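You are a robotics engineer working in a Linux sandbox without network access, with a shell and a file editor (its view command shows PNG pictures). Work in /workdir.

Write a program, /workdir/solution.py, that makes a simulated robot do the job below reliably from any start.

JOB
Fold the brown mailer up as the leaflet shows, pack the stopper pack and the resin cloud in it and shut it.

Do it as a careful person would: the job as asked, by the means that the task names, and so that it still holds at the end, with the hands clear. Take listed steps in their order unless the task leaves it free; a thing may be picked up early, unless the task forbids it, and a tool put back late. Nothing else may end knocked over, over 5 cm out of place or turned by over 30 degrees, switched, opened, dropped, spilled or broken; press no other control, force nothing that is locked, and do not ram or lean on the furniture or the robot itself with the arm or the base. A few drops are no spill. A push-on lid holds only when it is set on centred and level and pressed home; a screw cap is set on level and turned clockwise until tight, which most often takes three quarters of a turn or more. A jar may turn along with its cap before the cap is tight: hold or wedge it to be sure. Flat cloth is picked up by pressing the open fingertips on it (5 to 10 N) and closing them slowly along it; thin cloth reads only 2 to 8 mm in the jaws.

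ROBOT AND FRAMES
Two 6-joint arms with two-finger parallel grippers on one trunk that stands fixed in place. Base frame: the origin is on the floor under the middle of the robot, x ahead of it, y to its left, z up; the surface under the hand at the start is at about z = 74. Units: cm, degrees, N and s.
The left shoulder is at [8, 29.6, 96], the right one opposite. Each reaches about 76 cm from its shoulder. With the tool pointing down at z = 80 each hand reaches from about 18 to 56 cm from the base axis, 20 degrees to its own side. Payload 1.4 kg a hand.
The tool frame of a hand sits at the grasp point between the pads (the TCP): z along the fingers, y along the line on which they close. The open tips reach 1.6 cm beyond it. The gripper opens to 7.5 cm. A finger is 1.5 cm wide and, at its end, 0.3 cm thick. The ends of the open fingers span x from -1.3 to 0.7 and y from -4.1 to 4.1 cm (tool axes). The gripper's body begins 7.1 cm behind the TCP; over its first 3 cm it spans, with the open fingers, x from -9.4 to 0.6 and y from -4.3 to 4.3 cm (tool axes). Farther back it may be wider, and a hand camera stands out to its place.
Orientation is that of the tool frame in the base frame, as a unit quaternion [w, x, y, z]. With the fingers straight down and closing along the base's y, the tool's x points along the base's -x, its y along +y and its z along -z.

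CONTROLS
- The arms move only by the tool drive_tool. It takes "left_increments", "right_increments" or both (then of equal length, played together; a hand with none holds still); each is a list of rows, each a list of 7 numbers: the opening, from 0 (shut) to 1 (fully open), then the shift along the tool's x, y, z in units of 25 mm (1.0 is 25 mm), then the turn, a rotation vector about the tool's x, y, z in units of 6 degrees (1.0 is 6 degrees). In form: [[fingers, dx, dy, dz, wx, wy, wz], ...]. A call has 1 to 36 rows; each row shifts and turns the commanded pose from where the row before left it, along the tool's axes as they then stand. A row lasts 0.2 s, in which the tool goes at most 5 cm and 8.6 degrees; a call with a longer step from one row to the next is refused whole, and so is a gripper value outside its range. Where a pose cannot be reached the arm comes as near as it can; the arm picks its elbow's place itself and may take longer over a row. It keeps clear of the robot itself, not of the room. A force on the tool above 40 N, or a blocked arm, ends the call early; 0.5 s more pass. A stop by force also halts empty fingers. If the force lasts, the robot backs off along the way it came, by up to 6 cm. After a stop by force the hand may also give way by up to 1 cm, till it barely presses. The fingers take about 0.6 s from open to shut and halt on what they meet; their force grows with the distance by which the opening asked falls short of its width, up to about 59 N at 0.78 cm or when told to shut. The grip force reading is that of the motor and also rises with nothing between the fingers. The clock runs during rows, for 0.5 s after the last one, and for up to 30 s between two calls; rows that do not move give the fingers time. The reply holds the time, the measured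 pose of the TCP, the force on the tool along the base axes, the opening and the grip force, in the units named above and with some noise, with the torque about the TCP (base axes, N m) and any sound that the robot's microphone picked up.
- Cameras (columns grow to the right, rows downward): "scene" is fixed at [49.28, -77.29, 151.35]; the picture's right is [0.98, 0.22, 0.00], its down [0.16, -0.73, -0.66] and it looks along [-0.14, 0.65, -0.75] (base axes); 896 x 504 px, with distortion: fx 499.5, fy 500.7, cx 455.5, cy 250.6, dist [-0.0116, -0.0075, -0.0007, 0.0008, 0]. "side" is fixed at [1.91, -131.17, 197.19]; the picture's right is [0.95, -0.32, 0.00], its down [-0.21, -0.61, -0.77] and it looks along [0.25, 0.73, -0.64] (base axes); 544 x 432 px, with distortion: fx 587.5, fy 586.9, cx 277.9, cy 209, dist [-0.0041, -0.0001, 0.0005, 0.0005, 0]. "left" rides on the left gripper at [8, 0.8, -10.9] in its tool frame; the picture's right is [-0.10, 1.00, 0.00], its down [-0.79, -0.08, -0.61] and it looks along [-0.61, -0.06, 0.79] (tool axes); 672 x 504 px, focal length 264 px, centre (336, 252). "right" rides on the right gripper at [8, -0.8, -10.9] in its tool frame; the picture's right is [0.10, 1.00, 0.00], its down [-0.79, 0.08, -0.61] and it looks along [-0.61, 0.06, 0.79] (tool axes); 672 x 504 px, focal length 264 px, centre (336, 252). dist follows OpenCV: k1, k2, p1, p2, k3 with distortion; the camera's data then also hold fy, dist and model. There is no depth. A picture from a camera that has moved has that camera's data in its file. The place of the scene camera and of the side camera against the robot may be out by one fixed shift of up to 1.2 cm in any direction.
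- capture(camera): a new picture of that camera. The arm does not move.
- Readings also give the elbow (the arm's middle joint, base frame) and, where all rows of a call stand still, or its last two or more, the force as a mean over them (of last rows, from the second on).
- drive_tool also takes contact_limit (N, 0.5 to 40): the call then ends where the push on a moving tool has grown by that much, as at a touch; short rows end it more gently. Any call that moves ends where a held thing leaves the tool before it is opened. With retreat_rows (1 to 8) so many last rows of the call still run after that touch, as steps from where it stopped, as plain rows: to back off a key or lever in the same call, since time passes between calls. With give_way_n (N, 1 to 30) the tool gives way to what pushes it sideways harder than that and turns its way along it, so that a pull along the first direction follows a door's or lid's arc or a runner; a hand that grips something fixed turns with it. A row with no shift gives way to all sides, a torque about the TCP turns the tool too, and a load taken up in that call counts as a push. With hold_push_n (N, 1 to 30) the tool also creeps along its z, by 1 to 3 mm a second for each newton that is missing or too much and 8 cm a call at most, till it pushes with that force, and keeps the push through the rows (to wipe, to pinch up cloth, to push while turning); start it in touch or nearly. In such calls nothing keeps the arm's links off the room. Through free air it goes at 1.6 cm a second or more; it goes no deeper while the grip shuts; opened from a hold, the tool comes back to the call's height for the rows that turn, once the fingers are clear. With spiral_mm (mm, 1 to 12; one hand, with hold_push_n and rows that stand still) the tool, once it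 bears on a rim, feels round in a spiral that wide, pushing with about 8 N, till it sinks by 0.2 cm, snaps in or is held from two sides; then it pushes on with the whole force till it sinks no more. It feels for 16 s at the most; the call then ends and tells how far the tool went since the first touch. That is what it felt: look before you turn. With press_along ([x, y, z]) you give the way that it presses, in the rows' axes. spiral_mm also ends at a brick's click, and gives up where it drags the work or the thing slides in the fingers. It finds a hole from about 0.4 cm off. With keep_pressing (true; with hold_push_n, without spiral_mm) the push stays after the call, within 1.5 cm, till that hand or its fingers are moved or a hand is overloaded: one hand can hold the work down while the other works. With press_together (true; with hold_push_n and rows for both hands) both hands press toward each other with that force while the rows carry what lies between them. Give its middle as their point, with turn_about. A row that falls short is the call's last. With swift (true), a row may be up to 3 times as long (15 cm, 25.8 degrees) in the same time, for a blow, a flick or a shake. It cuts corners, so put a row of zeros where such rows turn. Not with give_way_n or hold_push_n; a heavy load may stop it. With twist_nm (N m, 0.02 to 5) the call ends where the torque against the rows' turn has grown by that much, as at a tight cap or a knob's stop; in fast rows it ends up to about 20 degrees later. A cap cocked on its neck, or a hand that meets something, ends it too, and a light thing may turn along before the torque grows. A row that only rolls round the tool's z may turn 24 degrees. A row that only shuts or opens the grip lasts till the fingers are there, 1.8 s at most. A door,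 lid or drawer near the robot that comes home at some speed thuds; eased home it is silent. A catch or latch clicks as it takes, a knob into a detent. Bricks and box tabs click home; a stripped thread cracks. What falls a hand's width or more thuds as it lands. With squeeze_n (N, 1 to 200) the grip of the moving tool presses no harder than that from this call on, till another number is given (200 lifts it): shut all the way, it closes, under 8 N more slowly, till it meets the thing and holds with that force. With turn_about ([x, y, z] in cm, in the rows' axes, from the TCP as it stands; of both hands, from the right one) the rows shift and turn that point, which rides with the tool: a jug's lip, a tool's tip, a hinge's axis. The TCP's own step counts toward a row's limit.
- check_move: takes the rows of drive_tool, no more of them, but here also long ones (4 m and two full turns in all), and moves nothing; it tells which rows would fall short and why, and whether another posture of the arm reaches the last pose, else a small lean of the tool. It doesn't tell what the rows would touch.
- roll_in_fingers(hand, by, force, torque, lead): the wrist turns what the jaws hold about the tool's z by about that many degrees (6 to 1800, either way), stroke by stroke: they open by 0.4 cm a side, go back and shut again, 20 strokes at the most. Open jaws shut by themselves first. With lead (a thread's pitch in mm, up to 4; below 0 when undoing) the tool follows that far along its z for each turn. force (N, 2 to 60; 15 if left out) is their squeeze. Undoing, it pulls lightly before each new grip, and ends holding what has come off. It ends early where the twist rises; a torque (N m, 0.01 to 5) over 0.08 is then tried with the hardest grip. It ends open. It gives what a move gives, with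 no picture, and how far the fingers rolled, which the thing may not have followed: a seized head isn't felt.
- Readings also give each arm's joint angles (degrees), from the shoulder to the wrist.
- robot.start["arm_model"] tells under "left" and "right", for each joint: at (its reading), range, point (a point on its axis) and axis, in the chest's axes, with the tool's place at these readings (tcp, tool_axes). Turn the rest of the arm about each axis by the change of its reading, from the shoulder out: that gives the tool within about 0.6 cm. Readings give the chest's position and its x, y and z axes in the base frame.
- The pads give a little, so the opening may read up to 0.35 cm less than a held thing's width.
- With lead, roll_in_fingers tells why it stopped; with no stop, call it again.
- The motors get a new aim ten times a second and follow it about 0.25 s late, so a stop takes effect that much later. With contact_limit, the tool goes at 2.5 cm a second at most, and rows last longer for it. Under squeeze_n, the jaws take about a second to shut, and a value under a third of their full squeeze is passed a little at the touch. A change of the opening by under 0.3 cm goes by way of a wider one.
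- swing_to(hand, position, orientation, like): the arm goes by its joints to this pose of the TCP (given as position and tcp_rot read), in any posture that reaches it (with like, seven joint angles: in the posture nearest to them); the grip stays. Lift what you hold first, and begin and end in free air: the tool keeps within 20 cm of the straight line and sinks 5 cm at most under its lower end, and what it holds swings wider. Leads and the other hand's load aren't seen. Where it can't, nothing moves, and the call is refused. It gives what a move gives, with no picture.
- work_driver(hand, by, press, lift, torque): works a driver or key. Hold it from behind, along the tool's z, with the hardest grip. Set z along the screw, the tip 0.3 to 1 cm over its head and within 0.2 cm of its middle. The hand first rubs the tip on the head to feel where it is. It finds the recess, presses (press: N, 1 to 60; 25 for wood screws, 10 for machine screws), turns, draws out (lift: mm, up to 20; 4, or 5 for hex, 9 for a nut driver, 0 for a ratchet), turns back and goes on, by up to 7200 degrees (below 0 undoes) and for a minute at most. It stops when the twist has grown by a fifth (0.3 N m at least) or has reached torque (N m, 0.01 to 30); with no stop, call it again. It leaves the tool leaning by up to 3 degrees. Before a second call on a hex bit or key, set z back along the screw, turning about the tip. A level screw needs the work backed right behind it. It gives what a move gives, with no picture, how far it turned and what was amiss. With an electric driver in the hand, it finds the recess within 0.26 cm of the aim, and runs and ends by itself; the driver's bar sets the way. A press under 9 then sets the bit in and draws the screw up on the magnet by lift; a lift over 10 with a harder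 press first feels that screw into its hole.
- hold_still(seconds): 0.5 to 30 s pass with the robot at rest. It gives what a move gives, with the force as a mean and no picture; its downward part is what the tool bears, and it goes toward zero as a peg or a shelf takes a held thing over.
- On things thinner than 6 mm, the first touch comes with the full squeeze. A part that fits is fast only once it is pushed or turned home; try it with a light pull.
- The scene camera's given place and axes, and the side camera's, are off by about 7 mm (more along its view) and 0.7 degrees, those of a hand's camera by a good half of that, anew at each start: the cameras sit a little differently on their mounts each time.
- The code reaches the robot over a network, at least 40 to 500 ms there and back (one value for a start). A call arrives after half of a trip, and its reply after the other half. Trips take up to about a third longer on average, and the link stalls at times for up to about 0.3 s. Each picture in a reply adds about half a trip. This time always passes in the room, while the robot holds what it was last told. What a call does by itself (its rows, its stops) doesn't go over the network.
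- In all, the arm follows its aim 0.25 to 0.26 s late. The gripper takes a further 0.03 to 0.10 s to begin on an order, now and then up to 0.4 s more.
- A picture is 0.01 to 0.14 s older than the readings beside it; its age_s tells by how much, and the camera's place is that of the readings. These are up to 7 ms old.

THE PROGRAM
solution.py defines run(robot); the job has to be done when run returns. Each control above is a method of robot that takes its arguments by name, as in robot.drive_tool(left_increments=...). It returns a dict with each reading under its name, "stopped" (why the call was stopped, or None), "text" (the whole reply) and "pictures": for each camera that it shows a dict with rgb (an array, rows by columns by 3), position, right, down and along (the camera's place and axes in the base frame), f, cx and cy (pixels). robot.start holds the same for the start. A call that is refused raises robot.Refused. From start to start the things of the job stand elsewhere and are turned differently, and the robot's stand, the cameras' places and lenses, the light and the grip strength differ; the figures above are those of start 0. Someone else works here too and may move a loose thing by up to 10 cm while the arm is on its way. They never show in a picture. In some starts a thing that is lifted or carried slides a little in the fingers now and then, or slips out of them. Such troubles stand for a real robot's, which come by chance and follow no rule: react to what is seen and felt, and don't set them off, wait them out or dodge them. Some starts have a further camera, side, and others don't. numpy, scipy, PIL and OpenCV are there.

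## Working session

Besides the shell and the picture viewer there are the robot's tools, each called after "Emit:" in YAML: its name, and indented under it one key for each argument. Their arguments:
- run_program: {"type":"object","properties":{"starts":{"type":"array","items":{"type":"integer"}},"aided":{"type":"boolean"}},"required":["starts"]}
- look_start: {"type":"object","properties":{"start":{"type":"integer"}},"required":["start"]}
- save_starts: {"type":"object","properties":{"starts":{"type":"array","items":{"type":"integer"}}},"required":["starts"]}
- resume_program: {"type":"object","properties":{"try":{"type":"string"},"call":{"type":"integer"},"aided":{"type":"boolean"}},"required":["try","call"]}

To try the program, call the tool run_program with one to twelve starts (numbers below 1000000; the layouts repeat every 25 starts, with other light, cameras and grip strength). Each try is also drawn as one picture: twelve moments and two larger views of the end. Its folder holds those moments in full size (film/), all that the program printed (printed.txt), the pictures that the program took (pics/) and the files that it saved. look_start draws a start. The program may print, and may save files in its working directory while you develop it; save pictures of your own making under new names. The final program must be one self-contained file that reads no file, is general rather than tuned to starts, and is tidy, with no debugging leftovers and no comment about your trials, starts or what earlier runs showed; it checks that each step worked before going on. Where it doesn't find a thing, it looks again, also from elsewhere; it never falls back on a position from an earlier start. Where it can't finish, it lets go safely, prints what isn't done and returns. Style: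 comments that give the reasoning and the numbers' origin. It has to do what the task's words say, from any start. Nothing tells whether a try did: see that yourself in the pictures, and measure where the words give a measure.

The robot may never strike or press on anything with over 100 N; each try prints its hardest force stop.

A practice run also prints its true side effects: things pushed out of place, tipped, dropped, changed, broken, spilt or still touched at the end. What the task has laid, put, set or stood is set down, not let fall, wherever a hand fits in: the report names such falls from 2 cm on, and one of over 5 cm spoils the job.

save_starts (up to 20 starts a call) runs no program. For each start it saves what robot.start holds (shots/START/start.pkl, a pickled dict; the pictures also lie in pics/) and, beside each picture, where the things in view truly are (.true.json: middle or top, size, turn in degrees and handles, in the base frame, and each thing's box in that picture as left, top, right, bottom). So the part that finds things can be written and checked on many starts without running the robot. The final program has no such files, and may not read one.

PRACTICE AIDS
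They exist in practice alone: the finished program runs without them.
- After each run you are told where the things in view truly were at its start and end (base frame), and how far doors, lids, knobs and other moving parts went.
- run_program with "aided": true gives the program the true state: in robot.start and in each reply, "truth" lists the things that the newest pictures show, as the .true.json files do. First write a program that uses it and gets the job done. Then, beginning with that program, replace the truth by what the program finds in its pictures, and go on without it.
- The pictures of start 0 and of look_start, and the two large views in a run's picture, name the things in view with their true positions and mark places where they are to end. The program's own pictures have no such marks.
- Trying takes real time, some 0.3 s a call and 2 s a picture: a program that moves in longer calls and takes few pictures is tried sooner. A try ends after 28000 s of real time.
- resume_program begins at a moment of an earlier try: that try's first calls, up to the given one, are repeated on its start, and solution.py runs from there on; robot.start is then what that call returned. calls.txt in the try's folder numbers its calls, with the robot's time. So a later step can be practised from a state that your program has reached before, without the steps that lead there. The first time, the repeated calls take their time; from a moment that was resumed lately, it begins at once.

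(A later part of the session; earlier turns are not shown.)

```bash
cd /workdir; cat src/i_bench* src/j_items*
```

```text
DOWN = facing(-UP, (-1, 0, 0))
PARK = {h: pose((24, -28 * SIDE[h], 97), ry(-10) @ DOWN) for h in HANDS}
SPOTS = block(range(36, 56, 2), range(-8, 28, 2), range(-105, -34, 5))  # where the mailer may be worked on
AMPLE = 18  # degrees of room in the joints beyond which more is no better


class Bench:
    """Knows where things are on the table and where the arms have room to work."""

    def __init__(self, rig):
        self.rig, self.est = rig, rig.est
        self.table = None
        self.items = {}

    def park(self, *hands):
        for hand in hands or HANDS:
            if np.abs(pose_change(self.rig.where(hand), PARK[hand])).max() > 4:
                self.travel(hand, PARK[hand])

    def leeway(self, hand, T, gap, things):
        """How near an arm comes to the table, to points on it, to anything tall and to the robot itself."""
        pieces, local = gripper_pieces(gap), apply(inv(T), things)
        pts, radii = spheres(arm_capsules(hand, T)[2:])
        return min(*(np.linalg.norm(local - np.clip(local, P.min(0), P.max(0)), axis=1).min() for P in pieces),
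                   apply(T, np.vstack(pieces))[:, 2].min() - TABLE_Z,
                   (np.min([np.linalg.norm(pts[:, None] - things, axis=2).min(1), pts[:, 2] - TABLE_Z,
                            self.table.to_tall[self.table.index(pts)] + 1], 0) - radii).min(),
                   self_clearance({hand: T, OTHER[hand]: self.rig.where(OTHER[hand])}))

    def route(self, hand, goal, gap):
        """A way through free air: straight in the joints, with the ends backed out and raised as needed."""
        def exits(T):
            raised = [pose(z * UP) @ T @ pose(-back * UP) for back, z in ((4, 2), (0, 7), (5, 12), (3, 22))]
            return [joints_for(hand, P)[0] for P in [T] + [within_reach(hand, P, 6) for P in raised]]

        things = np.vstack([apply(self.est.box(), surface_points(self.est.angles())), self.item_points()])
        starts, ends, best = exits(self.rig.aim(hand)), exits(goal), (np.inf, None)
        for i, k in sorted(np.ndindex(len(starts), len(ends)), key=sum):
            corners, path, cost = [starts[0], starts[i], ends[k], ends[0]], [], 0.3 * (i + k)
            for leg, (a, b) in enumerate(zip(corners, corners[1:])):
                # About 3 cm apart: a degree moves the tips by 0.8 cm in the first joints, 0.1 in the last.
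                n = int(np.ceil(np.abs((b - a) * (0.8, 0.8, 0.7, 0.4, 0.3, 0.2)).max() / 3))
                for s in np.linspace(0, 1, n + 1)[1:]:
                    if cost < best[0]:
                        path.append((arm_chain(hand, a + s * (b - a))[0], np.interp(leg + s, (1, 2), (self.rig.gap[hand], gap))))
                        cost += max(0, 2.5 - self.leeway(hand, *path[-1], things)) ** 3
            best = min(best, (cost, path), key=lambda option: option[0])
        if best[0] > 12: log("   route", hand, round(best[0]), len(best[1]))  # DEBUG
        return best[1] + [(goal, gap)]

    def travel(self, hand, goal, gap=FULL_GAP):
        """Take an empty hand to a pose in free air, or as near as it reaches."""
        goal = within_reach(hand, goal, 4)
        try:
            self.rig.move({hand: self.route(hand, goal, gap)}, 4.5, 8.4, squeeze_n=200)
        except Failed:
            self.rig.back_off(hand)
            self.rig.move({hand: self.route(hand, goal, gap)}, 3, 8.4, squeeze_n=200)
        self.rig.regain(hand)

    def look_around(self, height=107):
        """Pictures from all cameras, the hands looking ahead, outward and down in turn."""
        pictures = []
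        for x, y, z, turn, tilt in ((31, 19, height, -8, 28), (26, 24, 98, 45, 15), (24, 28, 97, 0, 10)):
            self.rig.move({h: (pose((x, -y * s, z), rz(-turn * s) @ ry(-tilt) @ DOWN), FULL_GAP)
                           for h, s in SIDE.items()}, 4, 8)
            pictures += [self.rig.picture(camera) for camera in ("scene", *HANDS)]
        return pictures

    def survey(self):
        """Find the blank, learn the arms' and cameras' errors from it, then find the items and map the table."""
        rig = self.rig
        rig.move({h: (PARK[h], FULL_GAP) for h in HANDS}, 4, 8)
        pictures = [Picture("scene", rig.robot.start["pictures"]["scene"], rig.robot.start)]
        for height in (107, 101, 96):
            pictures += self.look_around(height)
            rig.tints = {c: table_tint([p for p in pictures if p.camera == c]) for c in ("scene", *HANDS)}
            views = [rig.view(p) for p in pictures]
            everywhere = block(range(22, 66, 4), range(-30, 52, 4), range(-180, 180, 15))
            self.est.assume_box(search_mailer(views, {}, everywhere), 2, 4)
            if any([self.est.see(rig.view(p)) for p in pictures[-3:-2] + pictures[-8:-6]]):
                break
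        else:
            raise Failed("the mailer was not found")
        for hand in HANDS:
            pictures += self.calibrate(hand)
        views = [rig.view(p) for p in pictures]
        for name in ITEMS:
            self.find_item(name, views)
        self.table = Table(views, np.vstack([apply(self.est.box(), surface_points({})), self.item_points()]))
        trace_survey(self, pictures)  # DEBUG

    def calibrate(self, hand):
        """Look at the blank from close by with the wrist turned every way."""
        s, pictures = SIDE[hand], []
        for offset, tilt, sway, roll in (((0, 6, 14), 25, 0, 0), ((-6, 10, 8), 10, 15, 70), ((6, 4, 8), 35, -20, -60),
                                         ((0, 12, 8), 15, -10, -30), ((0, 0, 7), 40, 10, 30)):
            p = self.est.box()[:3, 3] + vec(*offset) * (1, -s, 1)
            way = rz(atan2d(*(p - ARM_BASE[hand])[1::-1]))
            for nearer in range(0, 21, 2):
                T = tip_at(p - 0.7 * nearer * way[:, 0], way @ ry(-tilt - nearer) @ rx(s * sway) @ rz(s * roll) @ DOWN)
                if self.room({hand: T, OTHER[hand]: PARK[OTHER[hand]]}) > 10:
                    self.rig.move({hand: T}, 4, 8)
                    pictures.append(self.rig.picture(hand))
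                    if not self.est.see(self.rig.view(pictures[-1])):
                        self.relocate(hand)
                    break
        self.rig.move({hand: PARK[hand]}, 4, 8)
        return pictures

    def find_item(self, name, views=None):
        """Take the item's place from the views that agree best; look round again while none shows it."""
        for height in (107, 101, 96, None):
            found = [f for f in (spot_item(view, name) for view in views or []) if f]
            if found:
                middle = np.median([T[:3, 3] for T, _ in found], 0)
                self.items[name] = min(found, key=lambda f: np.linalg.norm(f[0][:3, 3] - middle) + 5 * f[1])[0]
                return
            if height:
                self.park()
                views = [self.rig.view(p) for p in self.look_around(height)]
        raise Failed(f"the {name} was not found")

    def item_points(self, but=None):
        outline = block((-3.7, -1.2, 1.2, 3.7), (-2, 0, 2), (1.8,))
        return np.vstack([vec(0, 0, 0)] + [apply(T, outline) for name, T in self.items.items() if name != but])

    def relocate(self, camera, tries=None):
        """Find the mailer anew, up to 12 cm from where it was."""
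        rig, B = self.rig, self.est.box()
        pictures = {c: rig.picture(c) for c in ("scene", *HANDS)}
        near = block(range(-12, 13, 3), range(-12, 13, 3), range(-45, 46, 15)) + (B[0, 3], B[1, 3], yaw_of(B))
        self.est.assume_box(search_mailer([rig.view(p) for p in pictures.values()], self.est.angles(), near), 1.5, 6)
        tell("relocate")  # DEBUG
        if not any([self.est.see(rig.view(pictures[c]), tries=tries) for c in ("scene", camera)]):
            raise Failed("the mailer does not look as expected")

    def inspect(self, camera, moved=0.4, **creases):
        """Measure the mailer's place, and the given creases starting from each of their likely angles."""
        self.est.loosen("box", (moved, moved, 0, 0, 0, 4 * moved))
        for name, angle in self.est.angles().items():
            self.est.loosen(name, 0.3 + 0.02 * abs(angle))
        for name, angles in creases.items():
            self.est.assume(name, angles[0], max(np.ptp(angles) / 2, 4))
        tries = [dict(zip(creases, angles)) for angles in zip(*creases.values())]
        G.ask = creases  # DEBUG
        if not self.rig.look(camera, tries=tries):
            self.relocate(camera, tries)
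        trace_state(self, creases)  # DEBUG
        return self.est.angles()

    def room(self, poses, enough=-np.inf):
        """The least margin of some poses: degrees in the joints, or four times the cm to anything."""
        least = min(joints_for(h, T)[1] for h, T in poses.items())
        if least > enough:
            least = min(least, 4 * self_clearance(poses))
        if least > enough and self.table:
            pts, radii = spheres([c for h, T in poses.items() for c in arm_capsules(h, T)[3:] + hand_capsules(T)])
            least = min(least, 4 * (self.table.to_tall[self.table.index(pts)] - radii).min() + 4)
        return least

    def best_spot(self, work):
        """Where to put the mailer for some work, its margin there, and how much that gains on staying."""
        B, table = self.est.box(), self.table
        spots = np.vstack([(B[0, 3], B[1, 3], yaw_of(B)), SPOTS])
        cost = 0.2 * np.linalg.norm(spots[:, :2] - spots[0, :2], axis=1) + 0.05 * np.abs(wrap(spots[:, 2] - spots[0, 2]))
        # The floor's middle, and whatever is pressed on, has to be well on the table.
        pressed = [s.p for stops in work for s in stops.values() if s.press] + [(0, 0, 0)]
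        limit = np.min([np.full(len(spots), AMPLE), 3 * table.depth(spots) - 9,
                        4 * table.depth(placed(spots, pressed)).min(1), 4 * self.elbow_room(spots)], 0)
        merits = np.full(len(spots), -np.inf)
        for i in [0, *np.argsort(cost - limit)]:
            enough, least = merits.max() + cost[i], limit[i]
            for stops in work:
                if least > enough:
                    least = min(least, self.room({h: s.pose(h, flat_pose(*spots[i])) for h, s in stops.items()}, enough))
            merits[i] = least - cost[i] if least > enough else merits[i]
        best = merits.argmax()
        log("spot", spots[0].round(), "->", spots[best].round(), round(merits[best] + cost[best]), round(merits[0]))  # DEBUG
        return flat_pose(*spots[best]), merits[best] + cost[best], merits[best] - merits[0]

    def elbow_room(self, spots):
        """How far the mailer would be from other things at each spot."""
        own, table = surface_points(self.est.angles()), self.table
        taken = np.zeros(table.SHAPE, bool)
        taken[table.index(self.item_points())] = True
        return np.minimum(table.to_any + 1, signed_distance(taken) + 2)[table.index(placed(spots, own))].min(1)

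    def fingertip(self, hand, p, press=0, drag=(0, 0, 0)):
        """A pose, as upright as the reach allows, with the shut tips at p (base frame).

        drag is the way in which they pull what they press on; its friction and the joints' come to 0.8."""
        way = atan2d(*(p - ARM_BASE[hand])[1::-1])
        for tilt in range(10, 57, 2):
            T = tip_at(p, facing(lean(way, tilt), lean(way + 180, 90)), CORNER)
            if joints_for(hand, T)[1] > 15:
                break
        return pushing(hand, T, press * (0.8 * np.asarray(drag) - UP), CORNER)

    def bear_down(self, poses, force):
        """Go to poses meant to press with a force, and on until it is felt. Returns each hand's further drop."""
        drop = dict.fromkeys(poses, 0.0)
        for _ in range(5):
            self.rig.move({h: pose(-drop[h] * UP) @ T for h, T in poses.items()}, 0.35)
            # The reading is good to some 4 N, and the arm gives about 1 cm under 20 N.
            lack = {h: force - self.rig.force(h)[2] for h in poses}
            off = [h for h in poses if not -8 < lack[h] < 3]
            if not off:
                break
            for h in off:
                drop[h] += np.clip(lack[h] / 22, -0.4, 0.35)
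        return drop

    def drag(self, tracks, press):
        """Press fingertips on something and pull it along their tracks (lists of points)."""
        rig = self.rig
        rig.move({h: (self.fingertip(h, track[0] + UP), 0) for h, track in tracks.items()})
        drop = self.bear_down({h: self.fingertip(h, track[0], press) for h, track in tracks.items()}, press)
        rig.move({h: [self.fingertip(h, b - drop[h] * UP, press, (b - a) / max(np.linalg.norm(b - a), 0.2))
                      for a, b in zip(track, track[1:])] for h, track in tracks.items()}, 1.2, settle=2)
        for _ in range(3):
            # The soft arms have to lead the tips by up to 3 cm before these follow.
            miss = {h: (track[-1] - apply(rig.where(h), CORNER)) * (1, 1, 0) for h, track in tracks.items()}
            if max(map(np.linalg.norm, miss.values())) > 0.6:
                rig.move({h: pose(np.clip(miss[h], -1, 1)) @ rig.aim(h) for h in tracks}, 0.6, settle=1)
        rig.move({h: [self.fingertip(h, apply(rig.where(h), CORNER) + z * UP) for z in (0, 2, 9)] for h in tracks}, 1.5)

    def handholds(self, stations):
        """Two points of the flat blank, well apart, where the fingertips have most room all along its way."""
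        points = np.vstack([block((-16, -10, -5, 5, 10, 16), (0,), (0.2,)), block((-5, 5), (-8, 8, 15), (0.2,))])
        points = [p for p in points if min(self.table.depth(apply(B, p)) for B in stations) > 2]
        options = {h: [(p, [self.fingertip(h, apply(B, p)) for B in stations]) for p in points] for h in HANDS}

        def merit(pair):
            (p, lefts), (q, rights) = pair
            room = min(self.room({"left": L, "right": R}) for L, R in zip(lefts, rights))
            return min(room, 14) + min(np.linalg.norm(p - q), 17) - 2 * sum(T[2, 2] for T in lefts + rights)

        best = max(((left, right) for left in options["left"] for right in options["right"]), key=merit)
        return {hand: p for hand, (p, _) in zip(HANDS, best)}

    def slide(self, work):
        """Shift and turn the flat blank with two fingertips until there is room for some work."""
        for stroke in range(8):
            goal, _, gain = self.best_spot(work)
            if gain < 5 + stroke / 2:
                return
            B = self.est.box()
            share = 1 / max(np.ceil(abs(wrap(yaw_of(goal) - yaw_of(B))) / 50), 1)
            stations = [between(B, goal, s) for s in np.linspace(0, share, 7)]
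            holds = self.handholds(stations[::3])
            log("slide", *holds.values())  # DEBUG
            self.park("right")
            for hand in HANDS:
                self.travel(hand, self.fingertip(hand, apply(B, holds[hand]) + 9 * UP), 0)
            self.inspect("right")
            if np.linalg.norm(self.est.box()[:3, 3] - B[:3, 3]) < 1:
                self.drag({h: [apply(T, p) for T in stations] for h, p in holds.items()}, 10)
                self.est.assume_box(stations[-1], 1.2, 6)
                self.inspect("left")


PAD = vec(0, 0, 0.8)  # the middle of the pads' contact with a low item
PACKING_TILT = 35  # passes over the front wall with the gripper's body still clear of the lid
PACKING_GRIPS = (35, 29, 41, 23)  # an item taken at another tilt goes in slanting by the difference
ALL_GRIPS = PACKING_GRIPS + (12, 0, 48)


def item_grip(name, end, tilt):
    """The tool's pose in an item's frame: closing across it, leaning toward one of its ends."""
    return tip_at((0, 0, ITEMS[name][2] - 0.6), rz(end) @ ry(-tilt) @ DOWN, PAD)


def slot(side, slant):
    """An item's pose in the box, rolled a little so that the outer finger clears the side wall."""
    return pose((3.3 * side, 0.4, BOARD + 0.4 + 4 * abs(sind(slant))), ry(-11 * side) @ rz(90) @ ry(slant))


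class Packer:
    """Handles the two items."""

    def __init__(self, bench):
        self.bench, self.rig, self.est = bench, bench.rig, bench.est
        self.free_slots = [-1, 1]

    def reach(self, hand, T):
        """The margin at a pose and on the way in to it."""
        return min(self.bench.room({hand: T @ pose(-back * UP)}) for back in (0, 9))

    def glance(self, hand, name):
        """Look at an item from close by; True if it is where it was taken to be."""
        was = self.bench.items[name]
        found = spot_item(self.rig.view(self.rig.picture(hand)), name)
        trace_item(name, found)  # DEBUG
        if found is None:
            self.rig.move({hand: pose(5 * UP) @ self.rig.aim(hand)})
            self.bench.find_item(name)
            return False
        turn = wrap(2 * (yaw_of(found[0]) - yaw_of(was))) / 2
        self.bench.items[name] = flat_pose(*found[0][:2, 3], yaw_of(was) + turn)
        return np.linalg.norm(found[0][:3, 3] - was[:3, 3]) < 1.2 and abs(turn) < 10

    def places(self, name, zone):
        """Places for an item clear of a zone (points) and all else, the near and roomy ones first."""
        bench, table = self.bench, self.bench.table
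        busy = np.vstack([zone, bench.item_points(name)])[:, :2]
        places = block(range(12, 68, 2), range(-46, 62, 2), (TABLE_Z,))
        apart = np.linalg.norm(places[:, None, :2] - busy, axis=2).min(1)
        safe = np.minimum(table.to_any[table.index(places)] - 4, 2 * table.depth(places) - 8)
        merit = np.min([apart - 5, safe, 0 * apart + 5], 0) - 0.12 * np.linalg.norm(places - bench.items[name][:3, 3], axis=1)
        return places[safe > 0][np.argsort(-merit[safe > 0])]

    def draw_near(self, name, zone):
        """With a fingertip, pull an item that no grip reaches toward a place where one does."""
        bench = self.bench

        def at(hand, shift, z):
            return bench.fingertip(hand, bench.items[name][:3, 3] + shift + (ITEMS[name][2] + z) * UP)

        start = bench.items[name][:3, 3]
        hand = max(HANDS, key=lambda h: bench.room({h: at(h, 0, 0)}) - np.linalg.norm(start - ARM_BASE[h]))
        places = sorted(self.places(name, zone)[:300], key=lambda p: np.linalg.norm(p - start))
        goal = next((p for p in places if bench.room({hand: at(hand, p - start, 0)}) > 6
                     and self.best_grip(name, ALL_GRIPS, pose(p - start) @ bench.items[name])[0] > 12), None)
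        if goal is None:
            raise Failed(f"the {name} lies out of reach")
        bench.park(OTHER[hand])
        bench.travel(hand, at(hand, 0, 3) @ pose(-9 * UP))
        if self.glance(hand, name):
            shift = unit(goal - start) * min(np.linalg.norm(goal - start) + 2, 14)
            top = bench.items[name][:3, 3] + ITEMS[name][2] * UP
            bench.drag({hand: [top + s * shift for s in np.linspace(0, 1, 4)]}, 6)
            bench.items[name] = pose(shift) @ bench.items[name]

    def holds(self, hand, name):
        return abs(self.rig.opening(hand) - ITEMS[name][1] + 0.2) < 0.8

    def transfer(self, hand, name, grip, goal, height):
        """Take an item, carry it at a height and set it down at a pose. False if it did not get there."""
        bench, rig = self.bench, self.rig
        bench.park(OTHER[hand])
        bench.travel(hand, pose(2 * UP) @ bench.items[name] @ grip @ pose(-8 * UP))
        if not self.glance(hand, name):
            return False
        taken, put = bench.items[name] @ grip, goal @ grip
        rig.move({hand: taken @ pose(-3 * UP)}, 2)
        rig.move({hand: taken}, 0.8)
        rig.move({hand: (None, 0)}, settle=4, squeeze_n=20)
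        for path, step in (([pose(height * UP) @ taken], 2), ([pose(height * UP) @ put], 2.5),
                           ([pose(2 * UP) @ put], 1.2), ([put], 0.5)):
            if self.holds(hand, name):
                rig.move({hand: path}, step)
        arrived = self.holds(hand, name)
        rig.move({hand: (None, max(rig.opening(hand), ITEMS[name][1]) + 0.8)}, settle=2, squeeze_n=200)
        rig.move({hand: pose(9 * UP) @ rig.aim(hand)}, 1.5)
        if arrived:
            bench.items[name] = goal
        return arrived

    def set_aside(self, name, zone):
        """Put an item clear of a zone (points), where it can later be taken for packing."""
        bench = self.bench
        for _ in range(7):
            margin, hand, end, tilt = self.best_grip(name, ALL_GRIPS)
            log("grip", name, round(margin), hand, end, tilt)  # DEBUG
            if margin < 5:
                self.draw_near(name, zone)
                continue
            grip = item_grip(name, end, tilt)
            goals = (flat_pose(*p[:2], atan2d(*(p - ARM_BASE[hand])[1::-1]) - end + turn)
                     for p in self.places(name, zone) for turn in (0, -35, 35, -70, 70))
            goal = next((T for T in goals if self.reach(hand, T @ grip) > 8
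                         and self.reach(hand, T @ item_grip(name, end, PACKING_GRIPS[1])) > 8), None)
            if goal is not None and self.transfer(hand, name, grip, goal, 3.5):
                self.rig.move({hand: (goal @ grip @ pose(-10 * UP), FULL_GAP)})
                self.glance(hand, name)
                if np.linalg.norm(bench.items[name][:3, 3] - goal[:3, 3]) < 3:
                    return bench.park(hand)
        raise Failed(f"the {name} could not be moved")

    def best_grip(self, name, tilts, item=None):
        """Margin, hand, end and tilt of the grip with most room; earlier tilts win when there is enough."""
        item = self.bench.items[name] if item is None else item
        options = [(min(self.reach(hand, item @ item_grip(name, end, tilt)), 14), hand, end, tilt)
                   for hand in sorted(HANDS, key=lambda h: np.linalg.norm(item[:3, 3] - ARM_BASE[h]))
                   for tilt in tilts for end in (0, 180)]
        return max(options, key=lambda option: option[0])

    def clear_away(self):
        """Move the items off the blank and out of where it and the hands will sweep."""
        bench = self.bench
        items, bench.items = bench.items, {}
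        stations = [self.est.box()] + [bench.best_spot(work)[0] for work in
                                       (prise_work(), scoop_work(), back_work(), side_work("right"), side_work("left"))]
        bench.items = items
        blank = surface_points({})[::2]
        zone = np.vstack([apply(between(A, B, s), blank) for A, B in zip(stations, stations[1:3]) for s in (0, 0.3, 0.6, 1)]
                         + [apply(B, block(range(-28, 29, 4), (-6, 0, 6), (0,))) for B in stations[3:]])
        for name in ITEMS:
            in_the_way = np.linalg.norm((zone - items[name][:3, 3])[:, :2], axis=1).min() < 6
            if in_the_way or self.best_grip(name, PACKING_GRIPS)[0] < 7:
                self.set_aside(name, zone)

    def in_box(self, hand, name):
        """Look into the box: most of the item has to show on its floor."""
        rig = self.rig
        self.bench.travel(hand, Stop(vec(2, -2.5, 17), forward(PACKING_TILT)).pose(hand, self.est.box()))
        self.bench.inspect(hand, 0.8)
        view = rig.view(rig.picture(hand))
        floor = block(np.arange(-7.5, 7.6, 0.25), np.arange(-4.5, 4.9, 0.25), (2,))
        area = sample(view.coloured(name).astype(np.float32), view.pic.project(apply(self.est.box(), floor))).sum() / 16
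        log("in box", name, area)  # DEBUG
        return area > 8

    def pack(self, name):
        bench = self.bench
        for _ in range(7):
            margin, hand, end, tilt = self.best_grip(name, PACKING_GRIPS)
            log("grip", name, round(margin), hand, end, tilt)  # DEBUG
            if margin < 4:
                self.set_aside(name, apply(self.est.box(), block(range(-18, 19, 3), range(-12, 31, 3), (0,))))
                continue
            bench.park(OTHER[hand])
            if not self.in_box(hand, name):
                side = max(self.free_slots, key=lambda s: s * SIDE[hand])
                goal = self.est.box() @ slot(side, tilt - PACKING_TILT) @ pose(R=rz(-end))
                self.transfer(hand, name, item_grip(name, end, tilt), goal, 9)
                if not self.in_box(hand, name):
                    continue
                self.free_slots.remove(side)
            del bench.items[name]
            return bench.park(hand)
        raise Failed(f"the {name} could not be put in")
```

```bash
cd /workdir; cat src/a_base* src/f_rig* src/g_find*
```

```text
import re
from typing import NamedTuple

import numpy as np
import cv2
from scipy.optimize import least_squares
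from scipy.spatial.transform import Rotation

HANDS = ("left", "right")
UP = np.array([0.0, 0.0, 1.0])
TIP = 1.6 * UP  # the middle of the fingertips in the tool frame


def vec(*a):
    return np.array(a, float)


def unit(v):
    v = np.asarray(v, float)
    return v / np.linalg.norm(v)


def rot(axis, deg):
    """Rotation matrix about an axis."""
    return cv2.Rodrigues(unit(axis) * np.radians(deg))[0]


def rotvec(R):
    """Rotation vector of a matrix, in degrees."""
    return np.degrees(Rotation.from_matrix(R).as_rotvec())


def from_rotvec(w):
    return cv2.Rodrigues(np.radians(np.asarray(w, float)))[0]


def rx(a):
    return rot((1, 0, 0), a)


def ry(a):
    return rot((0, 1, 0), a)


def rz(a):
    return rot((0, 0, 1), a)


def pose(p=(0, 0, 0), R=None):
    T = np.eye(4)
    T[:3, 3] = p
    if R is not None:
        T[:3, :3] = R
    return T


def inv(T):
    R = T[:3, :3].T
    return pose(-R @ T[:3, 3], R)


def apply(T, pts):
    return np.asarray(pts, float) @ T[:3, :3].T + T[:3, 3]


def between(A, B, s):
    """The pose a share s of the way from A to B."""
    w = rotvec(A[:3, :3].T @ B[:3, :3])
    return pose(A[:3, 3] + s * (B[:3, 3] - A[:3, 3]), A[:3, :3] @ from_rotvec(s * w))


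def nudged(T, x):
    """A pose shifted by x[:3] and turned about its own origin by x[3:6], along the outer axes."""
    return pose(T[:3, 3] + x[:3], from_rotvec(x[3:6]) @ T[:3, :3])


def pose_change(A, B):
    return np.concatenate([B[:3, 3] - A[:3, 3], rotvec(B[:3, :3] @ A[:3, :3].T)])


def wrap(a):
    return (a + 180.0) % 360.0 - 180.0


def sind(a):
    return np.sin(np.radians(a))


def cosd(a):
    return np.cos(np.radians(a))


def atan2d(y, x):
    return np.degrees(np.arctan2(y, x))


# Link lengths and joint ranges as robot.start["arm_model"] gives them.
ARM_BASE = {"left": vec(6, 30, 96), "right": vec(6, -30, 96)}
UPPER_ARM, FOREARM, FOREARM_BEND = 26.4, np.hypot(24.5, 6.0), atan2d(6.0, 24.5)
WRIST_LINK = 7.4
WRIST_IN_TOOL = vec(-4.4, 0, -16.63)
TOOL_AT_ZERO = np.array([[0, 0, 1], [0, 1, 0], [-1, 0, 0]], float)
JOINT_LOW = vec(-148, -88, -88, -88, -88, -118)
JOINT_HIGH = vec(148, 118, 85, 88, 88, 118)


def joints_for(hand, T):
    """Elbow-up joint angles for a tool pose, and the least room (degrees) to any limit."""
    w = apply(T, WRIST_IN_TOOL) - ARM_BASE[hand]
    a1 = atan2d(w[1], w[0])
    M = rz(-a1) @ T[:3, :3] @ TOOL_AT_ZERO.T
    pitch = atan2d(-M[2, 0], M[0, 0])
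    a5 = np.degrees(np.arcsin(np.clip(M[1, 0], -1, 1)))
    a6 = atan2d(-M[1, 2], M[1, 1])
    r = np.hypot(w[0], w[1]) - 2.0 - WRIST_LINK * cosd(pitch)
    z = w[2] + WRIST_LINK * sind(pitch)
    d = np.hypot(r, z)
    c = (d * d - UPPER_ARM ** 2 - FOREARM ** 2) / (2 * UPPER_ARM * FOREARM)
    bend = np.degrees(np.arccos(np.clip(c, -1, 1)))
    a2 = 90 - atan2d(z, r) - atan2d(FOREARM * sind(bend), UPPER_ARM + FOREARM * cosd(bend))
    a3 = bend - 90 + FOREARM_BEND
    q = vec(a1, a2, a3, pitch - a2 - a3, a5, a6)
    room = min((q - JOINT_LOW).min(), (JOINT_HIGH - q).min(), 6.0 * (UPPER_ARM + FOREARM - d))
    return q, room


def tool_pose(reply, hand):
    w, x, y, z = reply[hand + "_tcp_rot"]
    return pose(reply[hand + "_position"], Rotation.from_quat([x, y, z, w]).as_matrix())


def arm_chain(hand, q):
    """Tool pose for joint angles, with a point on each joint's axis and that axis."""
    R1 = rz(q[0])
    R2 = R1 @ ry(q[1])
    R3 = R2 @ ry(q[2])
    R4 = R3 @ ry(q[3])
    R5 = R4 @ rz(q[4])
    R = R5 @ rx(q[5]) @ TOOL_AT_ZERO
    shoulder = ARM_BASE[hand] + 2.0 * R1[:, 0]
    elbow = shoulder + UPPER_ARM * R2[:, 2]
    pitch = elbow + R3 @ (24.5, 0, 6.0)
    wrist = pitch + WRIST_LINK * R4[:, 0]
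    points = np.array([ARM_BASE[hand], shoulder, elbow, pitch, wrist, wrist])
    axes = np.array([UP, R1[:, 1], R1[:, 1], R1[:, 1], R4[:, 2], R5[:, 0]])
    return pose(wrist - R @ WRIST_IN_TOOL, R), points, axes


def within_reach(hand, T, margin):
    """The nearest pose that leaves the joints a margin; the fingertips' place counts more than the lean."""
    q, room = joints_for(hand, T)
    if room >= margin:
        return T
    low, high = JOINT_LOW + margin, JOINT_HIGH - margin
    low[2] = FOREARM_BEND - 80 + margin  # the elbow stays bent

    def error(q):
        return pose_change(T @ pose(TIP), arm_chain(hand, q)[0] @ pose(TIP)) * (1, 1, 1, 0.06, 0.06, 0.06)

    return arm_chain(hand, least_squares(error, np.clip(q, low, high), bounds=(low, high), max_nfev=12).x)[0]


JOINT_STIFFNESS = vec(250, 280, 250, 35, 14, 11)  # N m per radian, from force readings against lag


def pushing(hand, T, force, point):
    """The pose to command so that the soft arm, held at T, exerts a force with a point of its tool."""
    _, points, axes = arm_chain(hand, joints_for(hand, T)[0])
    p = apply(T, point)
    J = np.cross(axes, p - points)
    bend = J @ force / 100 / JOINT_STIFFNESS
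    R = from_rotvec(np.degrees(bend @ axes)) @ T[:3, :3]
    return pose(p + bend @ J - R @ point, R)


class Failed(Exception):
    """A step could not be done."""


FULL_GAP = 7.5


def facing(z, x):
    """Tool orientation with the fingers along z and the camera's side toward x."""
    z = unit(z)
    x = unit(np.asarray(x, float) - z * np.dot(x, z))
    return np.array([x, np.cross(z, x), z]).T


def lean(azimuth, tilt):
    """The direction that is tilted from straight down toward an azimuth."""
    return vec(sind(tilt) * cosd(azimuth), sind(tilt) * sind(azimuth), -cosd(tilt))


def tip_at(p, R, point=TIP):
    """Tool pose that puts a point of the tool (by default the middle of the tips) at p."""
    return pose(np.asarray(p, float) - R @ np.asarray(point, float), R)


class Rig:
    """The robot with its errors taken out: poses given to it and got from it are true ones."""

    def __init__(self, robot):
        self.robot = robot
        self.reply = robot.start
        self.est = Estimate()
        self.command = {h: tool_pose(self.reply, h) for h in HANDS}
        self.gap = {h: min(self.reply[h + "_finger_gap"], FULL_GAP) for h in HANDS}
        self.shifts = {h: [] for h in HANDS}
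        self.tints = {}
        self.adrift = set()  # hands whose command the robot has reset to a pose not known exactly

    def where(self, hand):
        return self.est.true_pose(hand, tool_pose(self.reply, hand))

    def aim(self, hand):
        return self.est.true_pose(hand, self.command[hand])

    def opening(self, hand):
        return self.reply[hand + "_finger_gap"]

    def force(self, hand):
        return np.array(self.reply[hand + "_force"], float)

    def move(self, paths, step=2.5, turn=7.0, settle=0, **options):
        """Lead hands through waypoints, each a pose or (pose, gap), step cm a row at most.

        The n-th waypoints of both hands are reached together."""
        paths = {h: p if isinstance(p, list) else [p] for h, p in paths.items()}
        rows = {h: [(self.command[h], self.gap[h])] for h in paths}
        for i in range(max(map(len, paths.values()))):
            legs, n = {}, 1
            for h, path in paths.items():
                A, a = B, b = rows[h][-1]
                if i < len(path):
                    B, b = path[i] if isinstance(path[i], tuple) else (path[i], None)
                    B = A if B is None else within_reach(h, self.est.read_pose(h, B), 1)
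                    b = a if b is None else b
                legs[h] = (A, a, B, b)
                d = pose_change(A, B)
                n = max(n, np.linalg.norm(d[:3]) / step, np.linalg.norm(d[3:]) / turn, abs(b - a) / (2 * step))
            n = int(np.ceil(n - 1e-6))
            for h, (A, a, B, b) in legs.items():
                rows[h] += [(between(A, B, k / n), a + (b - a) * k / n) for k in range(1, n + 1)]
        rows = {h: r[1:] + r[-1:] * settle for h, r in rows.items()}
        trace_plan(self, rows)  # DEBUG
        done, total = 0, len(next(iter(rows.values())))
        while done < total:
            calls = {}
            for h in rows:
                calls[h + "_increments"] = []
                for T, gap in rows[h][done:done + 36]:
                    D = inv(self.command[h]) @ T
                    shift, turn = D[:3, 3], rotvec(D[:3, :3])
                    # After a stop the first step can be longer than a row may be.
                    share = 1 / max(1, np.linalg.norm(shift) / 4.9, np.linalg.norm(turn) / 8.5)
                    self.command[h], self.gap[h] = between(self.command[h], T, share), gap
                    row = (np.clip(gap / FULL_GAP, 0, 1), *share * shift / 2.5, *share * turn / 6)
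                    calls[h + "_increments"].append([float(v) for v in row])
            self.reply = self.robot.drive_tool(**calls, **options)
            trace_move(self, rows)  # DEBUG
            text = self.reply["text"]
            if not self.reply["stopped"] and "out of reach" not in text:
                done += 36
                continue
            # The robot then takes up its command from where the hand has got to.
            last = re.search(r"row (\d+)", text)
            done = min(done + (int(last[1]) if last else 36), total)
            for h in rows:
                self.command[h], self.gap[h] = rows[h][done - 1]
            for h in HANDS:
                if self.reply["stopped"] or h + " hand" in text:
                    self.command[h] = tool_pose(self.reply, h)
                    self.adrift.add(h)
            # Card that gives way between the fingers is taken for a lost load; that is no reason to stop.
            if "left the tool" not in text:
                raise Failed("a move ended early: " + str(self.reply["stopped"] or "out of reach"))

    def back_off(self, hand):
        """Stop pushing, let go, and draw the fingers out the way they point."""
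        T = self.where(hand)
        out = T @ pose(-5 * UP)
        try:
            self.move({hand: [T, (None, max(self.opening(hand) + 1, 3)), pose(UP) @ out, pose(6 * UP) @ out]},
                      1.5, squeeze_n=200)
        except Failed:
            pass  # as far as it goes will do

    def regain(self, hand):
        """In free air a hand rests within 3 mm of its command, which is thus known again."""
        if hand in self.adrift:
            self.adrift.remove(hand)
            meant, self.command[hand] = self.aim(hand), tool_pose(self.reply, hand)
            self.move({hand: meant})

    def wait(self, seconds):
        for part in np.diff(np.linspace(0, seconds, int(np.ceil(seconds / 30)) + 1)):
            self.reply = self.robot.hold_still(seconds=float(part))

    def picture(self, camera):
        """A new picture, which keeps its camera's name and the robot's readings."""
        pic = Picture(camera, self.robot.capture(camera=camera)["pictures"][camera], self.reply)
        if camera in HANDS and self.opening(camera) > 7 and len(self.shifts[camera]) < 7:
            shift = mount_shift(pic, camera, self.opening(camera))
            if shift is not None:
                self.shifts[camera].append(shift)
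                self.est.mount[camera] = pose(np.median(self.shifts[camera], 0)) @ CAMERA_MOUNT[camera]
        return pic

    def view(self, pic):
        """A picture with its camera's best known pose, and blanked out where the arms were."""
        pieces = [(block(*zip(*PLATE)), 1.0)]
        ball = np.vstack([np.eye(3), -np.eye(3), block((-1, 1), (-1, 1), (-1, 1)) / 3 ** 0.5]) * 1.1
        for h in HANDS:
            T = self.est.true_pose(h, tool_pose(pic.readings, h))
            margin = 0.1 if h == pic.camera else 0.4
            pieces += [(apply(T, P), margin) for P in gripper_pieces(pic.readings[h + "_finger_gap"])]
            links = [(ARM_BASE[h] - 5 * UP, ARM_BASE[h], 4.5)] + arm_capsules(h, T)[:3 if h == pic.camera else None]
            pieces += [(np.vstack([a + r * ball, b + r * ball]), 0.3) for a, b, r in links]
            if h == pic.camera:
                pic.T = T @ self.est.mount[h]
        if pic.camera not in HANDS:
            pic.T = nudged(pic.read, self.est.x[self.est.at[pic.camera]])
        return View(pic, self.tints[pic.camera], pieces)

    def look(self, camera, **options):
        return self.est.see(self.view(self.picture(camera)), **options)


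ITEMS = {"stopper pack": vec(8.0, 4.5, 2.0), "resin cloud": vec(8.2, 4.8, 1.8)}  # length, width, height


def flat_pose(x, y, yaw):
    return pose((x, y, TABLE_Z), rz(yaw))


def yaw_of(T):
    return atan2d(T[1, 0], T[0, 0])


def placed(spots, pts):
    """Box-frame points in the base frame, for each spot (x, y, yaw)."""
    x, y, yaw = np.asarray(spots, float).T[..., None]
    c, s = cosd(yaw), sind(yaw)
    u, v, z = np.asarray(pts, float).T
    return np.stack([x + c * u - s * v, y + s * u + c * v, TABLE_Z + z + 0 * x], -1)


def search_mailer(views, angles, spots):
    """The spot, near one of those given, at which most of the mailer falls on card colour in all views."""
    pts = surface_points(angles)
    evidence = [cv2.GaussianBlur((2 * v.coloured("card") - 1).astype(np.float32) * (v.blocked == 0), (0, 0), 2)
                for v in views]
    for image in evidence:
        image[[0, -1]] = image[:, [0, -1]] = 0

    def scores(spots):
        P = placed(spots, pts)
        return sum(sample(image, v.pic.project(P)).mean(1) for v, image in zip(views, evidence))

    best = spots[np.argsort(-scores(spots))[:8]]
    for size in (1, 0.5, 0.25):
        near = (best[:, None] + size * block((-2, 0, 2), (-2, 0, 2), (-7, 0, 7))).reshape(-1, 3)
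        best = near[np.argsort(-scores(near))[:8]]
    return flat_pose(*best[0])


def spot_item(view, name):
    """An item's pose on the table (x along its length) and how well its size fits, or None."""
    length, width, height = ITEMS[name]
    mask = cv2.morphologyEx(view.coloured(name).astype(np.uint8), cv2.MORPH_OPEN, np.ones((3, 3)))
    mask = cv2.morphologyEx(mask, cv2.MORPH_CLOSE, np.ones((7, 7)))
    found = []
    for contour in cv2.findContours(mask, cv2.RETR_EXTERNAL, cv2.CHAIN_APPROX_NONE)[0]:
        if cv2.contourArea(contour) < 60 or view.shows(contour[:, 0]).mean() < 0.9:
            continue
        # The outline takes in the sides too; the footprint is what it covers at both top and bottom.
        hull = cv2.convexHull(contour)[:, 0]
        area, foot = cv2.intersectConvexConvex(
            *(cv2.convexHull(view.pic.on_plane(hull, TABLE_Z + z).astype(np.float32)) for z in (0.1, height)))
        if area < 10:
            continue
        foot = foot[:, 0].astype(float)
        yaw = min(range(180), key=lambda a: np.ptp(foot @ (-sind(a), cosd(a))))
        local = foot @ rz(yaw)[:2, :2]
        middle = rz(yaw)[:2, :2] @ (local.min(0) + local.max(0)) / 2
        misfit = np.abs(np.log(np.ptp(local, axis=0) / (length, width))).max()
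        if misfit < 0.3 and min(np.linalg.norm(middle - ARM_BASE[h][:2]) for h in HANDS) < 80:
            found.append((flat_pose(*middle, yaw), misfit))
    return min(found, key=lambda f: f[1], default=None)


def widened(mask, size):
    return cv2.dilate(mask.astype(np.uint8), np.ones((size, size))) > 0


def signed_distance(mask):
    """Cells to the nearest marked one, below zero within the marked ones."""
    outside, within = (cv2.distanceTransform(m.astype(np.uint8), cv2.DIST_L2, 5) for m in (~mask, mask))
    return np.minimum(outside, 99) - within


class Table:
    """A map of the table in cells of 1 cm: its front edge, and how far each place is from other things."""

    ORIGIN, SHAPE = vec(-10, -70), (115, 165)

    def __init__(self, views, own):
        """own lists points of the mailer and the items, which are no obstacles."""
        self.cells = np.dstack(np.indices(self.SHAPE)) + self.ORIGIN
        P = np.dstack([self.cells, np.full(self.SHAPE, TABLE_Z)]).reshape(-1, 3)
        seen, bare, clean = np.zeros((3, *self.SHAPE))
        for view in views:
            uv = view.pic.project(P)
            shown = view.shows(uv).reshape(self.SHAPE)
            other = shown & (sample(view.coloured("table").astype(np.float32), uv) < 0.5).reshape(self.SHAPE)
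            seen += shown
            bare += shown & ~other
            # Views disagree by a cell or so; thin things are widened first, lest they average out.
            clean += shown & ~widened(other, 3)
        covered = np.zeros(self.SHAPE, bool)
        covered[self.index(own)] = True
        covered = widened(covered, 5)
        bare = cv2.medianBlur((bare > 0.4 * seen).astype(np.uint8), 3)
        labels = cv2.connectedComponents(bare | covered, connectivity=4)[1]
        top = labels == np.bincount(labels[covered]).argmax()
        # The front edge is the line with most bare table behind it and most of anything else before it.
        sign = np.where(top, 1.0, -1.0) * ~covered * (seen > 0)
        lines = []
        for azimuth in range(-70, 71):
            depth = np.clip(self.cells @ (cosd(azimuth), sind(azimuth)), 0, 70).astype(int)
            steps = np.convolve(np.bincount(depth.ravel(), sign.ravel()), [1] * 4 + [-1] * 4, "same")[12:55]
            lines.append((steps.max(), azimuth, 12 + steps.argmax()))
        _, self.azimuth, self.edge = max(lines)
        judged = (seen > 0) & (self.depth(self.cells) > 3) & ~widened(covered, 5)
        # Whatever is over 9 cm across is taken to be tall: walls, the leaflet's stand.
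        self.to_tall = signed_distance(widened(~widened(top | ~judged, 9), 9))
        self.to_any = signed_distance(cv2.medianBlur((judged & ~(top & (clean > 0.4 * seen))).astype(np.uint8), 3) > 0)

    def index(self, P):
        at = np.clip(np.round(np.asarray(P)[..., :2] - self.ORIGIN), 0, np.subtract(self.SHAPE, 1)).astype(int)
        return at[..., 0], at[..., 1]

    def depth(self, P):
        """How far points lie behind the front edge."""
        return np.asarray(P)[..., :2] @ (cosd(self.azimuth), sind(self.azimuth)) - self.edge
```

```bash
cd /workdir; cat exp/dbg.py exp/e1.py; cat brief lg ll; ls runs | tail -5
```

```text
# ---- development only
import builtins, pickle, time, copy, os
np.set_printoptions(precision=2,suppress=True,linewidth=200)
class G: ask=None; sync=False; dry=False; strict=False; match=''; n=0; T={}; seen=set(); log=None; verbose=False; rig=None; pt={}; touch={}
def log(*a):
    if G.log is None: G.log=open('log.txt','w')
    builtins.print(*a,file=G.log,flush=True)
NAMES={'front wall':'front','back wall':'back','lid':'lid','tuck flap':'tuck'}
for _s,_S in (('left','L'),('right','R')):
    for _a,_b in (('front ear','front_ear'),('back ear','back_ear'),('lid wing','wing'),('outer wall','outer'),('wall top','top'),('inner wall','inner')): NAMES[_s+' '+_a]=_b+_S
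def _upd(r):
    G.seen=set()
    for t in r.get('truth',[]):
        n=t['name'].replace('brown mailer ',''); n=NAMES.get(n,n); G.T[n]=t; G.seen.add(n)
class Spy:
    def __init__(s,robot): s._r=robot; s.start=robot.start; s.Refused=robot.Refused; _upd(robot.start)
    def __getattr__(s,name):
        def f(**k):
            r=getattr(s._r,name)(**k); G.n+=1; _upd(r)
            if name=='capture':
                c=k['camera']; d=r['pictures'][c]; e=G.rig.est; cv2.imwrite(f"p{G.n:03d}_{c}.jpg",d['rgb'][:,:,::-1],[cv2.IMWRITE_JPEG_QUALITY,93,cv2.IMWRITE_JPEG_SAMPLING_FACTOR,cv2.IMWRITE_JPEG_SAMPLING_FACTOR_444])
                with open('shots.pkl','ab') as o: pickle.dump(dict(n=G.n,cam=c,data={a:b for a,b in d.items() if a!='rgb'},readings={a:b for a,b in G.rig.reply.items() if a not in('pictures','truth','text')},x=e.x,P=e.P,mount=e.mount,tints=G.rig.tints,truth={n:G.T[n] for n in G.seen},ask=G.ask),o)
                G.ask=None
            return r
        return f
def true_box():
    m=G.T['brown mailer']; return pose([*m['centre'][:2],74],rz(m['yaw']))
def tell(label='',force=0):
    if G.dry and G.verbose and not force: return
    if 'brown mailer' not in G.T: return log('   ',label)
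    m=G.T['brown mailer']
    log('    TRUE',label,m['centre'],m['yaw'],m.get('tilt'),' '.join(f"{n}{'=' if n in G.seen else '?'}{t['now']:.0f}" for n,t in sorted(G.T.items()) if 'now' in t and abs(t['now'])>2.9))
def trace_fit(est,name,view,now,y,m,e):
    cam=nudged(now,y); ang={n:a+d for (n,a),d in zip(est.angles().items(),y[6:])}
    im=np.ascontiguousarray(view.pic.rgb[:,:,::-1])
    for uv in view.visible_edges(cam,ang)[2]: cv2.circle(im,tuple((uv*16).astype(int).tolist()),10,(0,255,0),-1,cv2.LINE_AA,4)
    cv2.imwrite(f'f{G.n:03d}_{name}.jpg',im)
    G.match=f'{int(m)}/{int(e)}'
    if m<.6*e: log(G.n,'fit',name,int(m),int(e),y[:6].round(1))
def trace_plan(rig,rows):
    for h,r in rows.items():
        q,m=min((joints_for(h,T) for T,_ in r),key=lambda a:a[1])
        if m<0: log('!! unreachable',G.n+1,h,round(m,1),q.round())
    n=len(r); c=min(self_clearance({h:rows[h][i][0] if h in rows else rig.command[h] for h in HANDS}) for i in sorted({*range(0,n,3),n-1}))
    if c<1.5: log('!! close',G.n+1,round(c,1))
def trace_move(rig,rows):
    B=rig.est.box()
    with open('moves.pkl','ab') as f: pickle.dump((G.n,dict(rig.command),{k:v for k,v in rig.reply.items() if k not in('pictures','truth')}),f)
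    if G.verbose:
        for h in rows:
            pt=G.pt.get(h,TIP); a=apply(inv(B)@rig.where(h),pt)
            log(G.n,h[0],a,'e',a-apply(inv(B)@rig.aim(h),pt),'F',np.round(rig.force(h)@B[:3,:3]).astype(int),'g',rig.reply[h+'_finger_gap'])
        if G.dry: tell(' '.join(f'{k}={v:.0f}' for k,v in G.touch.items()),1)
    for l in rig.reply['text'].split('\n'):
        if not l.startswith(('clock','left_','right_','chest','left joints','right joints','stops so','hardest press')): log(G.n,'  >>',l[:250])
    if G.strict and 'left the tool' not in rig.reply['text'] and (rig.reply['stopped'] or 'out of reach' in rig.reply['text']): raise SystemExit
def checkpoint(b,name):
    """save state so that resume_program can go on from this call"""
    d=dict(b.rig.__dict__); d['est']=dict(b.est.__dict__); d.pop('reply'); d.pop('robot')
    pickle.dump((d,(b.table and b.table.__dict__,b.items,[{k:v for k,v in o.__dict__.items() if k not in('bench','rig','est')} for o in (G.folder,G.packer)]),G.n,G.T),open(f'ck_{name}.pkl','wb')); log('CHECKPOINT',name,'call',G.n,'clock',b.rig.reply['clock'])
def restore(b,blob):
    d,(t,b.items,o),G.n,T=pickle.loads(blob); G.folder.__dict__.update(o[0]); G.packer.__dict__.update(o[1]); b.est.__dict__.update(d.pop('est')); b.rig.__dict__.update(d); G.T={**T,**G.T}
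    b.table=Table.__new__(Table); b.table.__dict__.update(t)
def trace_survey(b,pics):
    tb=b.table; im=np.dstack([np.clip(tb.to_any*12+60,0,255)*(tb.to_any>0)]*3).astype(np.uint8); im[tb.to_tall<0]=(90,0,0); im[abs(tb.depth(tb.cells))<.6]=(0,0,255)
    im[tb.index(np.vstack([apply(b.est.box(),surface_points({})),b.item_points()]))]=(0,120,0); cv2.imwrite('map.png',im[::-1,::-1])
    log('SURVEY edge',tb.azimuth,tb.edge,[len(s) for s in b.rig.shifts.values()],*[v.round(2) for v in b.rig.tints.values()]); trace_state(b,{})
    for n,T in b.items.items(): trace_item(n,(T,0))
def trace_item(n,f):
    t=G.T.get(n)
    if f is None: return log(G.n,'item',n,'none',t and t['centre'])
    log(G.n,'item',n,f[0][:2,3].round(1),round(f[1],2),*(('err',f[0][:2,3]-t['centre'][:2],round((yaw_of(f[0])-t['yaw']+90)%180-90)) if t else ()))
def trace_state(b,creases):
    if G.sync and set(creases)-G.seen:
        seen=set(G.seen); b.rig.picture('scene'); G.seen|=seen
    A=b.est.angles(); B=b.est.box(); s=f"{G.n} STATE {B[0,3]:.1f} {B[1,3]:.1f} {yaw_of(B):.0f}"
    if 'brown mailer' in G.T:
        D=inv(true_box())@B; s+=f" err {D[0,3]:.1f} {D[1,3]:.1f} {yaw_of(D):.0f}"+(f" tilt {G.T['brown mailer'].get('tilt')}" if G.T['brown mailer'].get('tilt') else '')
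    for n in CREASES:
        t=G.T.get(n,{}).get('now')
        if n in creases or (n in G.seen and t is not None and abs(t-A[n])>6): s+=f" {n}:{A[n]:.0f}~{b.est.spread(n)[0]:.0f}"+(f"({t:.0f}{'' if n in G.seen else '?'})" if t is not None else '')
    log(s,'m',G.match)
    for n in G.seen&set(CREASES) if G.sync else ():
        if abs(G.T[n]['now']-A[n])>3: b.est.assume(n,G.T[n]['now'],2)
def sync(j,s=2):
    for n in CREASES:
        if n in G.T and 'now' in G.T[n]: j.est.assume(n,G.T[n]['now'],s)
def need(n,lo,hi=999):
    if not lo<=G.T[n]['now']<=hi and not (G.dry and not hasattr(G,'O')): log('NEED',n); raise SystemExit
def trace_stop(f,h,s):
    rig=f.rig; B=rig.est.box(); k=SIDE[h]; a=apply(inv(B)@rig.where(h),s.point*(1,k,1))*(k,1,1)
    log('   .',G.n,h[0],s.p.round(1),'off',(a-s.p).round(1),'F',np.round(rig.force(h)@B[:3,:3]*(k,1,1)).astype(int),'g',round(rig.opening(h),1))
    if G.pics: rig.picture(h if G.pics is True else G.pics); tell()
G.pics=False
def main(robot,last='end',pics=()):
    b=Bench(Rig(Spy(robot))); G.rig=b.rig; S=steps(b); names=[n for n,_ in S]; i=0
    if BLOB: restore(b,BLOB); i=names.index(AFTER)+1
    for n,f in S[i:names.index(last)+1]:
        G.pics=n in pics
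        try: f()
        except Failed as e: log('FAILED',n,e); b.rig.picture('scene'); tell(); return b
        checkpoint(b,n)
    b.rig.picture('scene'); tell('END'); return b
def split(n=2):
    old=Folder.go
    def go(s,h,stops,*a,**k):
        for i in range(0,len(stops),n): old(s,h,stops[i:i+n],*a,**k)
    Folder.go=go
def run(robot):
    G.sync=True; main(robot,pics=('front','back','sideR','sideL','wings','lid'))
#!/usr/bin/env python3
# brief run: one line per start
import sys,glob,re
for d in sorted(glob.glob(f'/workdir/runs/{int(sys.argv[1]):03d}_*'),key=lambda d:int(d.split('start')[1])):
    o=[]; cur=None
    for l in open(d+'/log.txt'):
        l=l.strip(); w=l.split()
        if l.startswith('CHECK'): o.append(f'@{w[1]}:{w[3]}'); t=w[5]
        elif l.startswith('== fold'): cur=w[2]
        elif 'STATE' in l and cur:
            m=re.search(' '+cur+r':(-?\d+)~\d+(\(.*?\))?',l)
            if m and (len(o)<1 or o[-1]!=m[1]+(m[2] or '')): o.append(m[1]+(m[2] or ''))
        elif l.startswith('failed'): o.append('F:'+('stop' if 'force' in l else 'reach' if 'reach' in l else ' '.join(w[-3:])))
        elif l.startswith('FAILED'): o.append(l[:90])
        elif 'relocate' in l: o.append('reloc')
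        elif 'left the tool' in l: o.append('lost')
        elif 'click' in l: o.append('click')
        elif l.startswith('grip'): o.append('g'+w[2][0]+w[3])
        elif l.startswith(('route','slide','in box')): o.append(l.replace(' ','')[:24])
    print(d.split('start')[1]+':',' '.join(o))
#!/usr/bin/env python3
# lg [run number] [from checkpoint] [to checkpoint]; V=1 shows waypoints
import sys,re,glob,os
a=sys.argv[1:]+['']*3
n,_,st=a[0].partition('/')
d=sorted(glob.glob(f'/workdir/runs/{int(n):03d}_start'+(st or '*') if n.isdigit() else '/workdir/runs/*_start'+(st or '*')))[-1]; on=not a[1]; out='#### '+os.path.basename(d)
for l in open(d+'/log.txt'):
    l=re.sub(r' +',' ',re.sub(r'\[ +','[',l.strip())).replace('_ear','E').replace('. ',' ').replace('.]',']').replace('np.float64','') if not l.startswith('   .') else '.'+re.sub(r' +',' ',re.sub(r'\[ +','[',l[4:].strip()))
    if l.startswith('CHECKPOINT'):
        n=l.split(); on=on or n[1]==a[1]
        if on: out+=f'\n@{n[1]} {n[3]} t={float(n[5]):.0f}'
        if n[1]==a[2]: break
    elif on and (l[0]!='.' or os.environ.get('V')): out+=(' ' if l[:2]=='==' and out.split('\n')[-1][0]=='@' else '\n')+l[:260].replace('STATE ','')
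print(out)
#!/bin/bash
# ll run/start from to : waypoints with truth on one line
V=1 /workdir/lg "$@" | sed -E 's/TRUE \[[^]]*\]//; s/>> stopped in (row [0-9]+) \((.)[a-z]* hand\): the (held thing|force).*/>>\1 \2 \3/' | cut -c1-170 | paste -sd' ' | sed 's/ \.\([0-9]\)/\n\1/g; s/  */ /g'
063_start11
063_start13
063_start19
063_start2
063_start20
```

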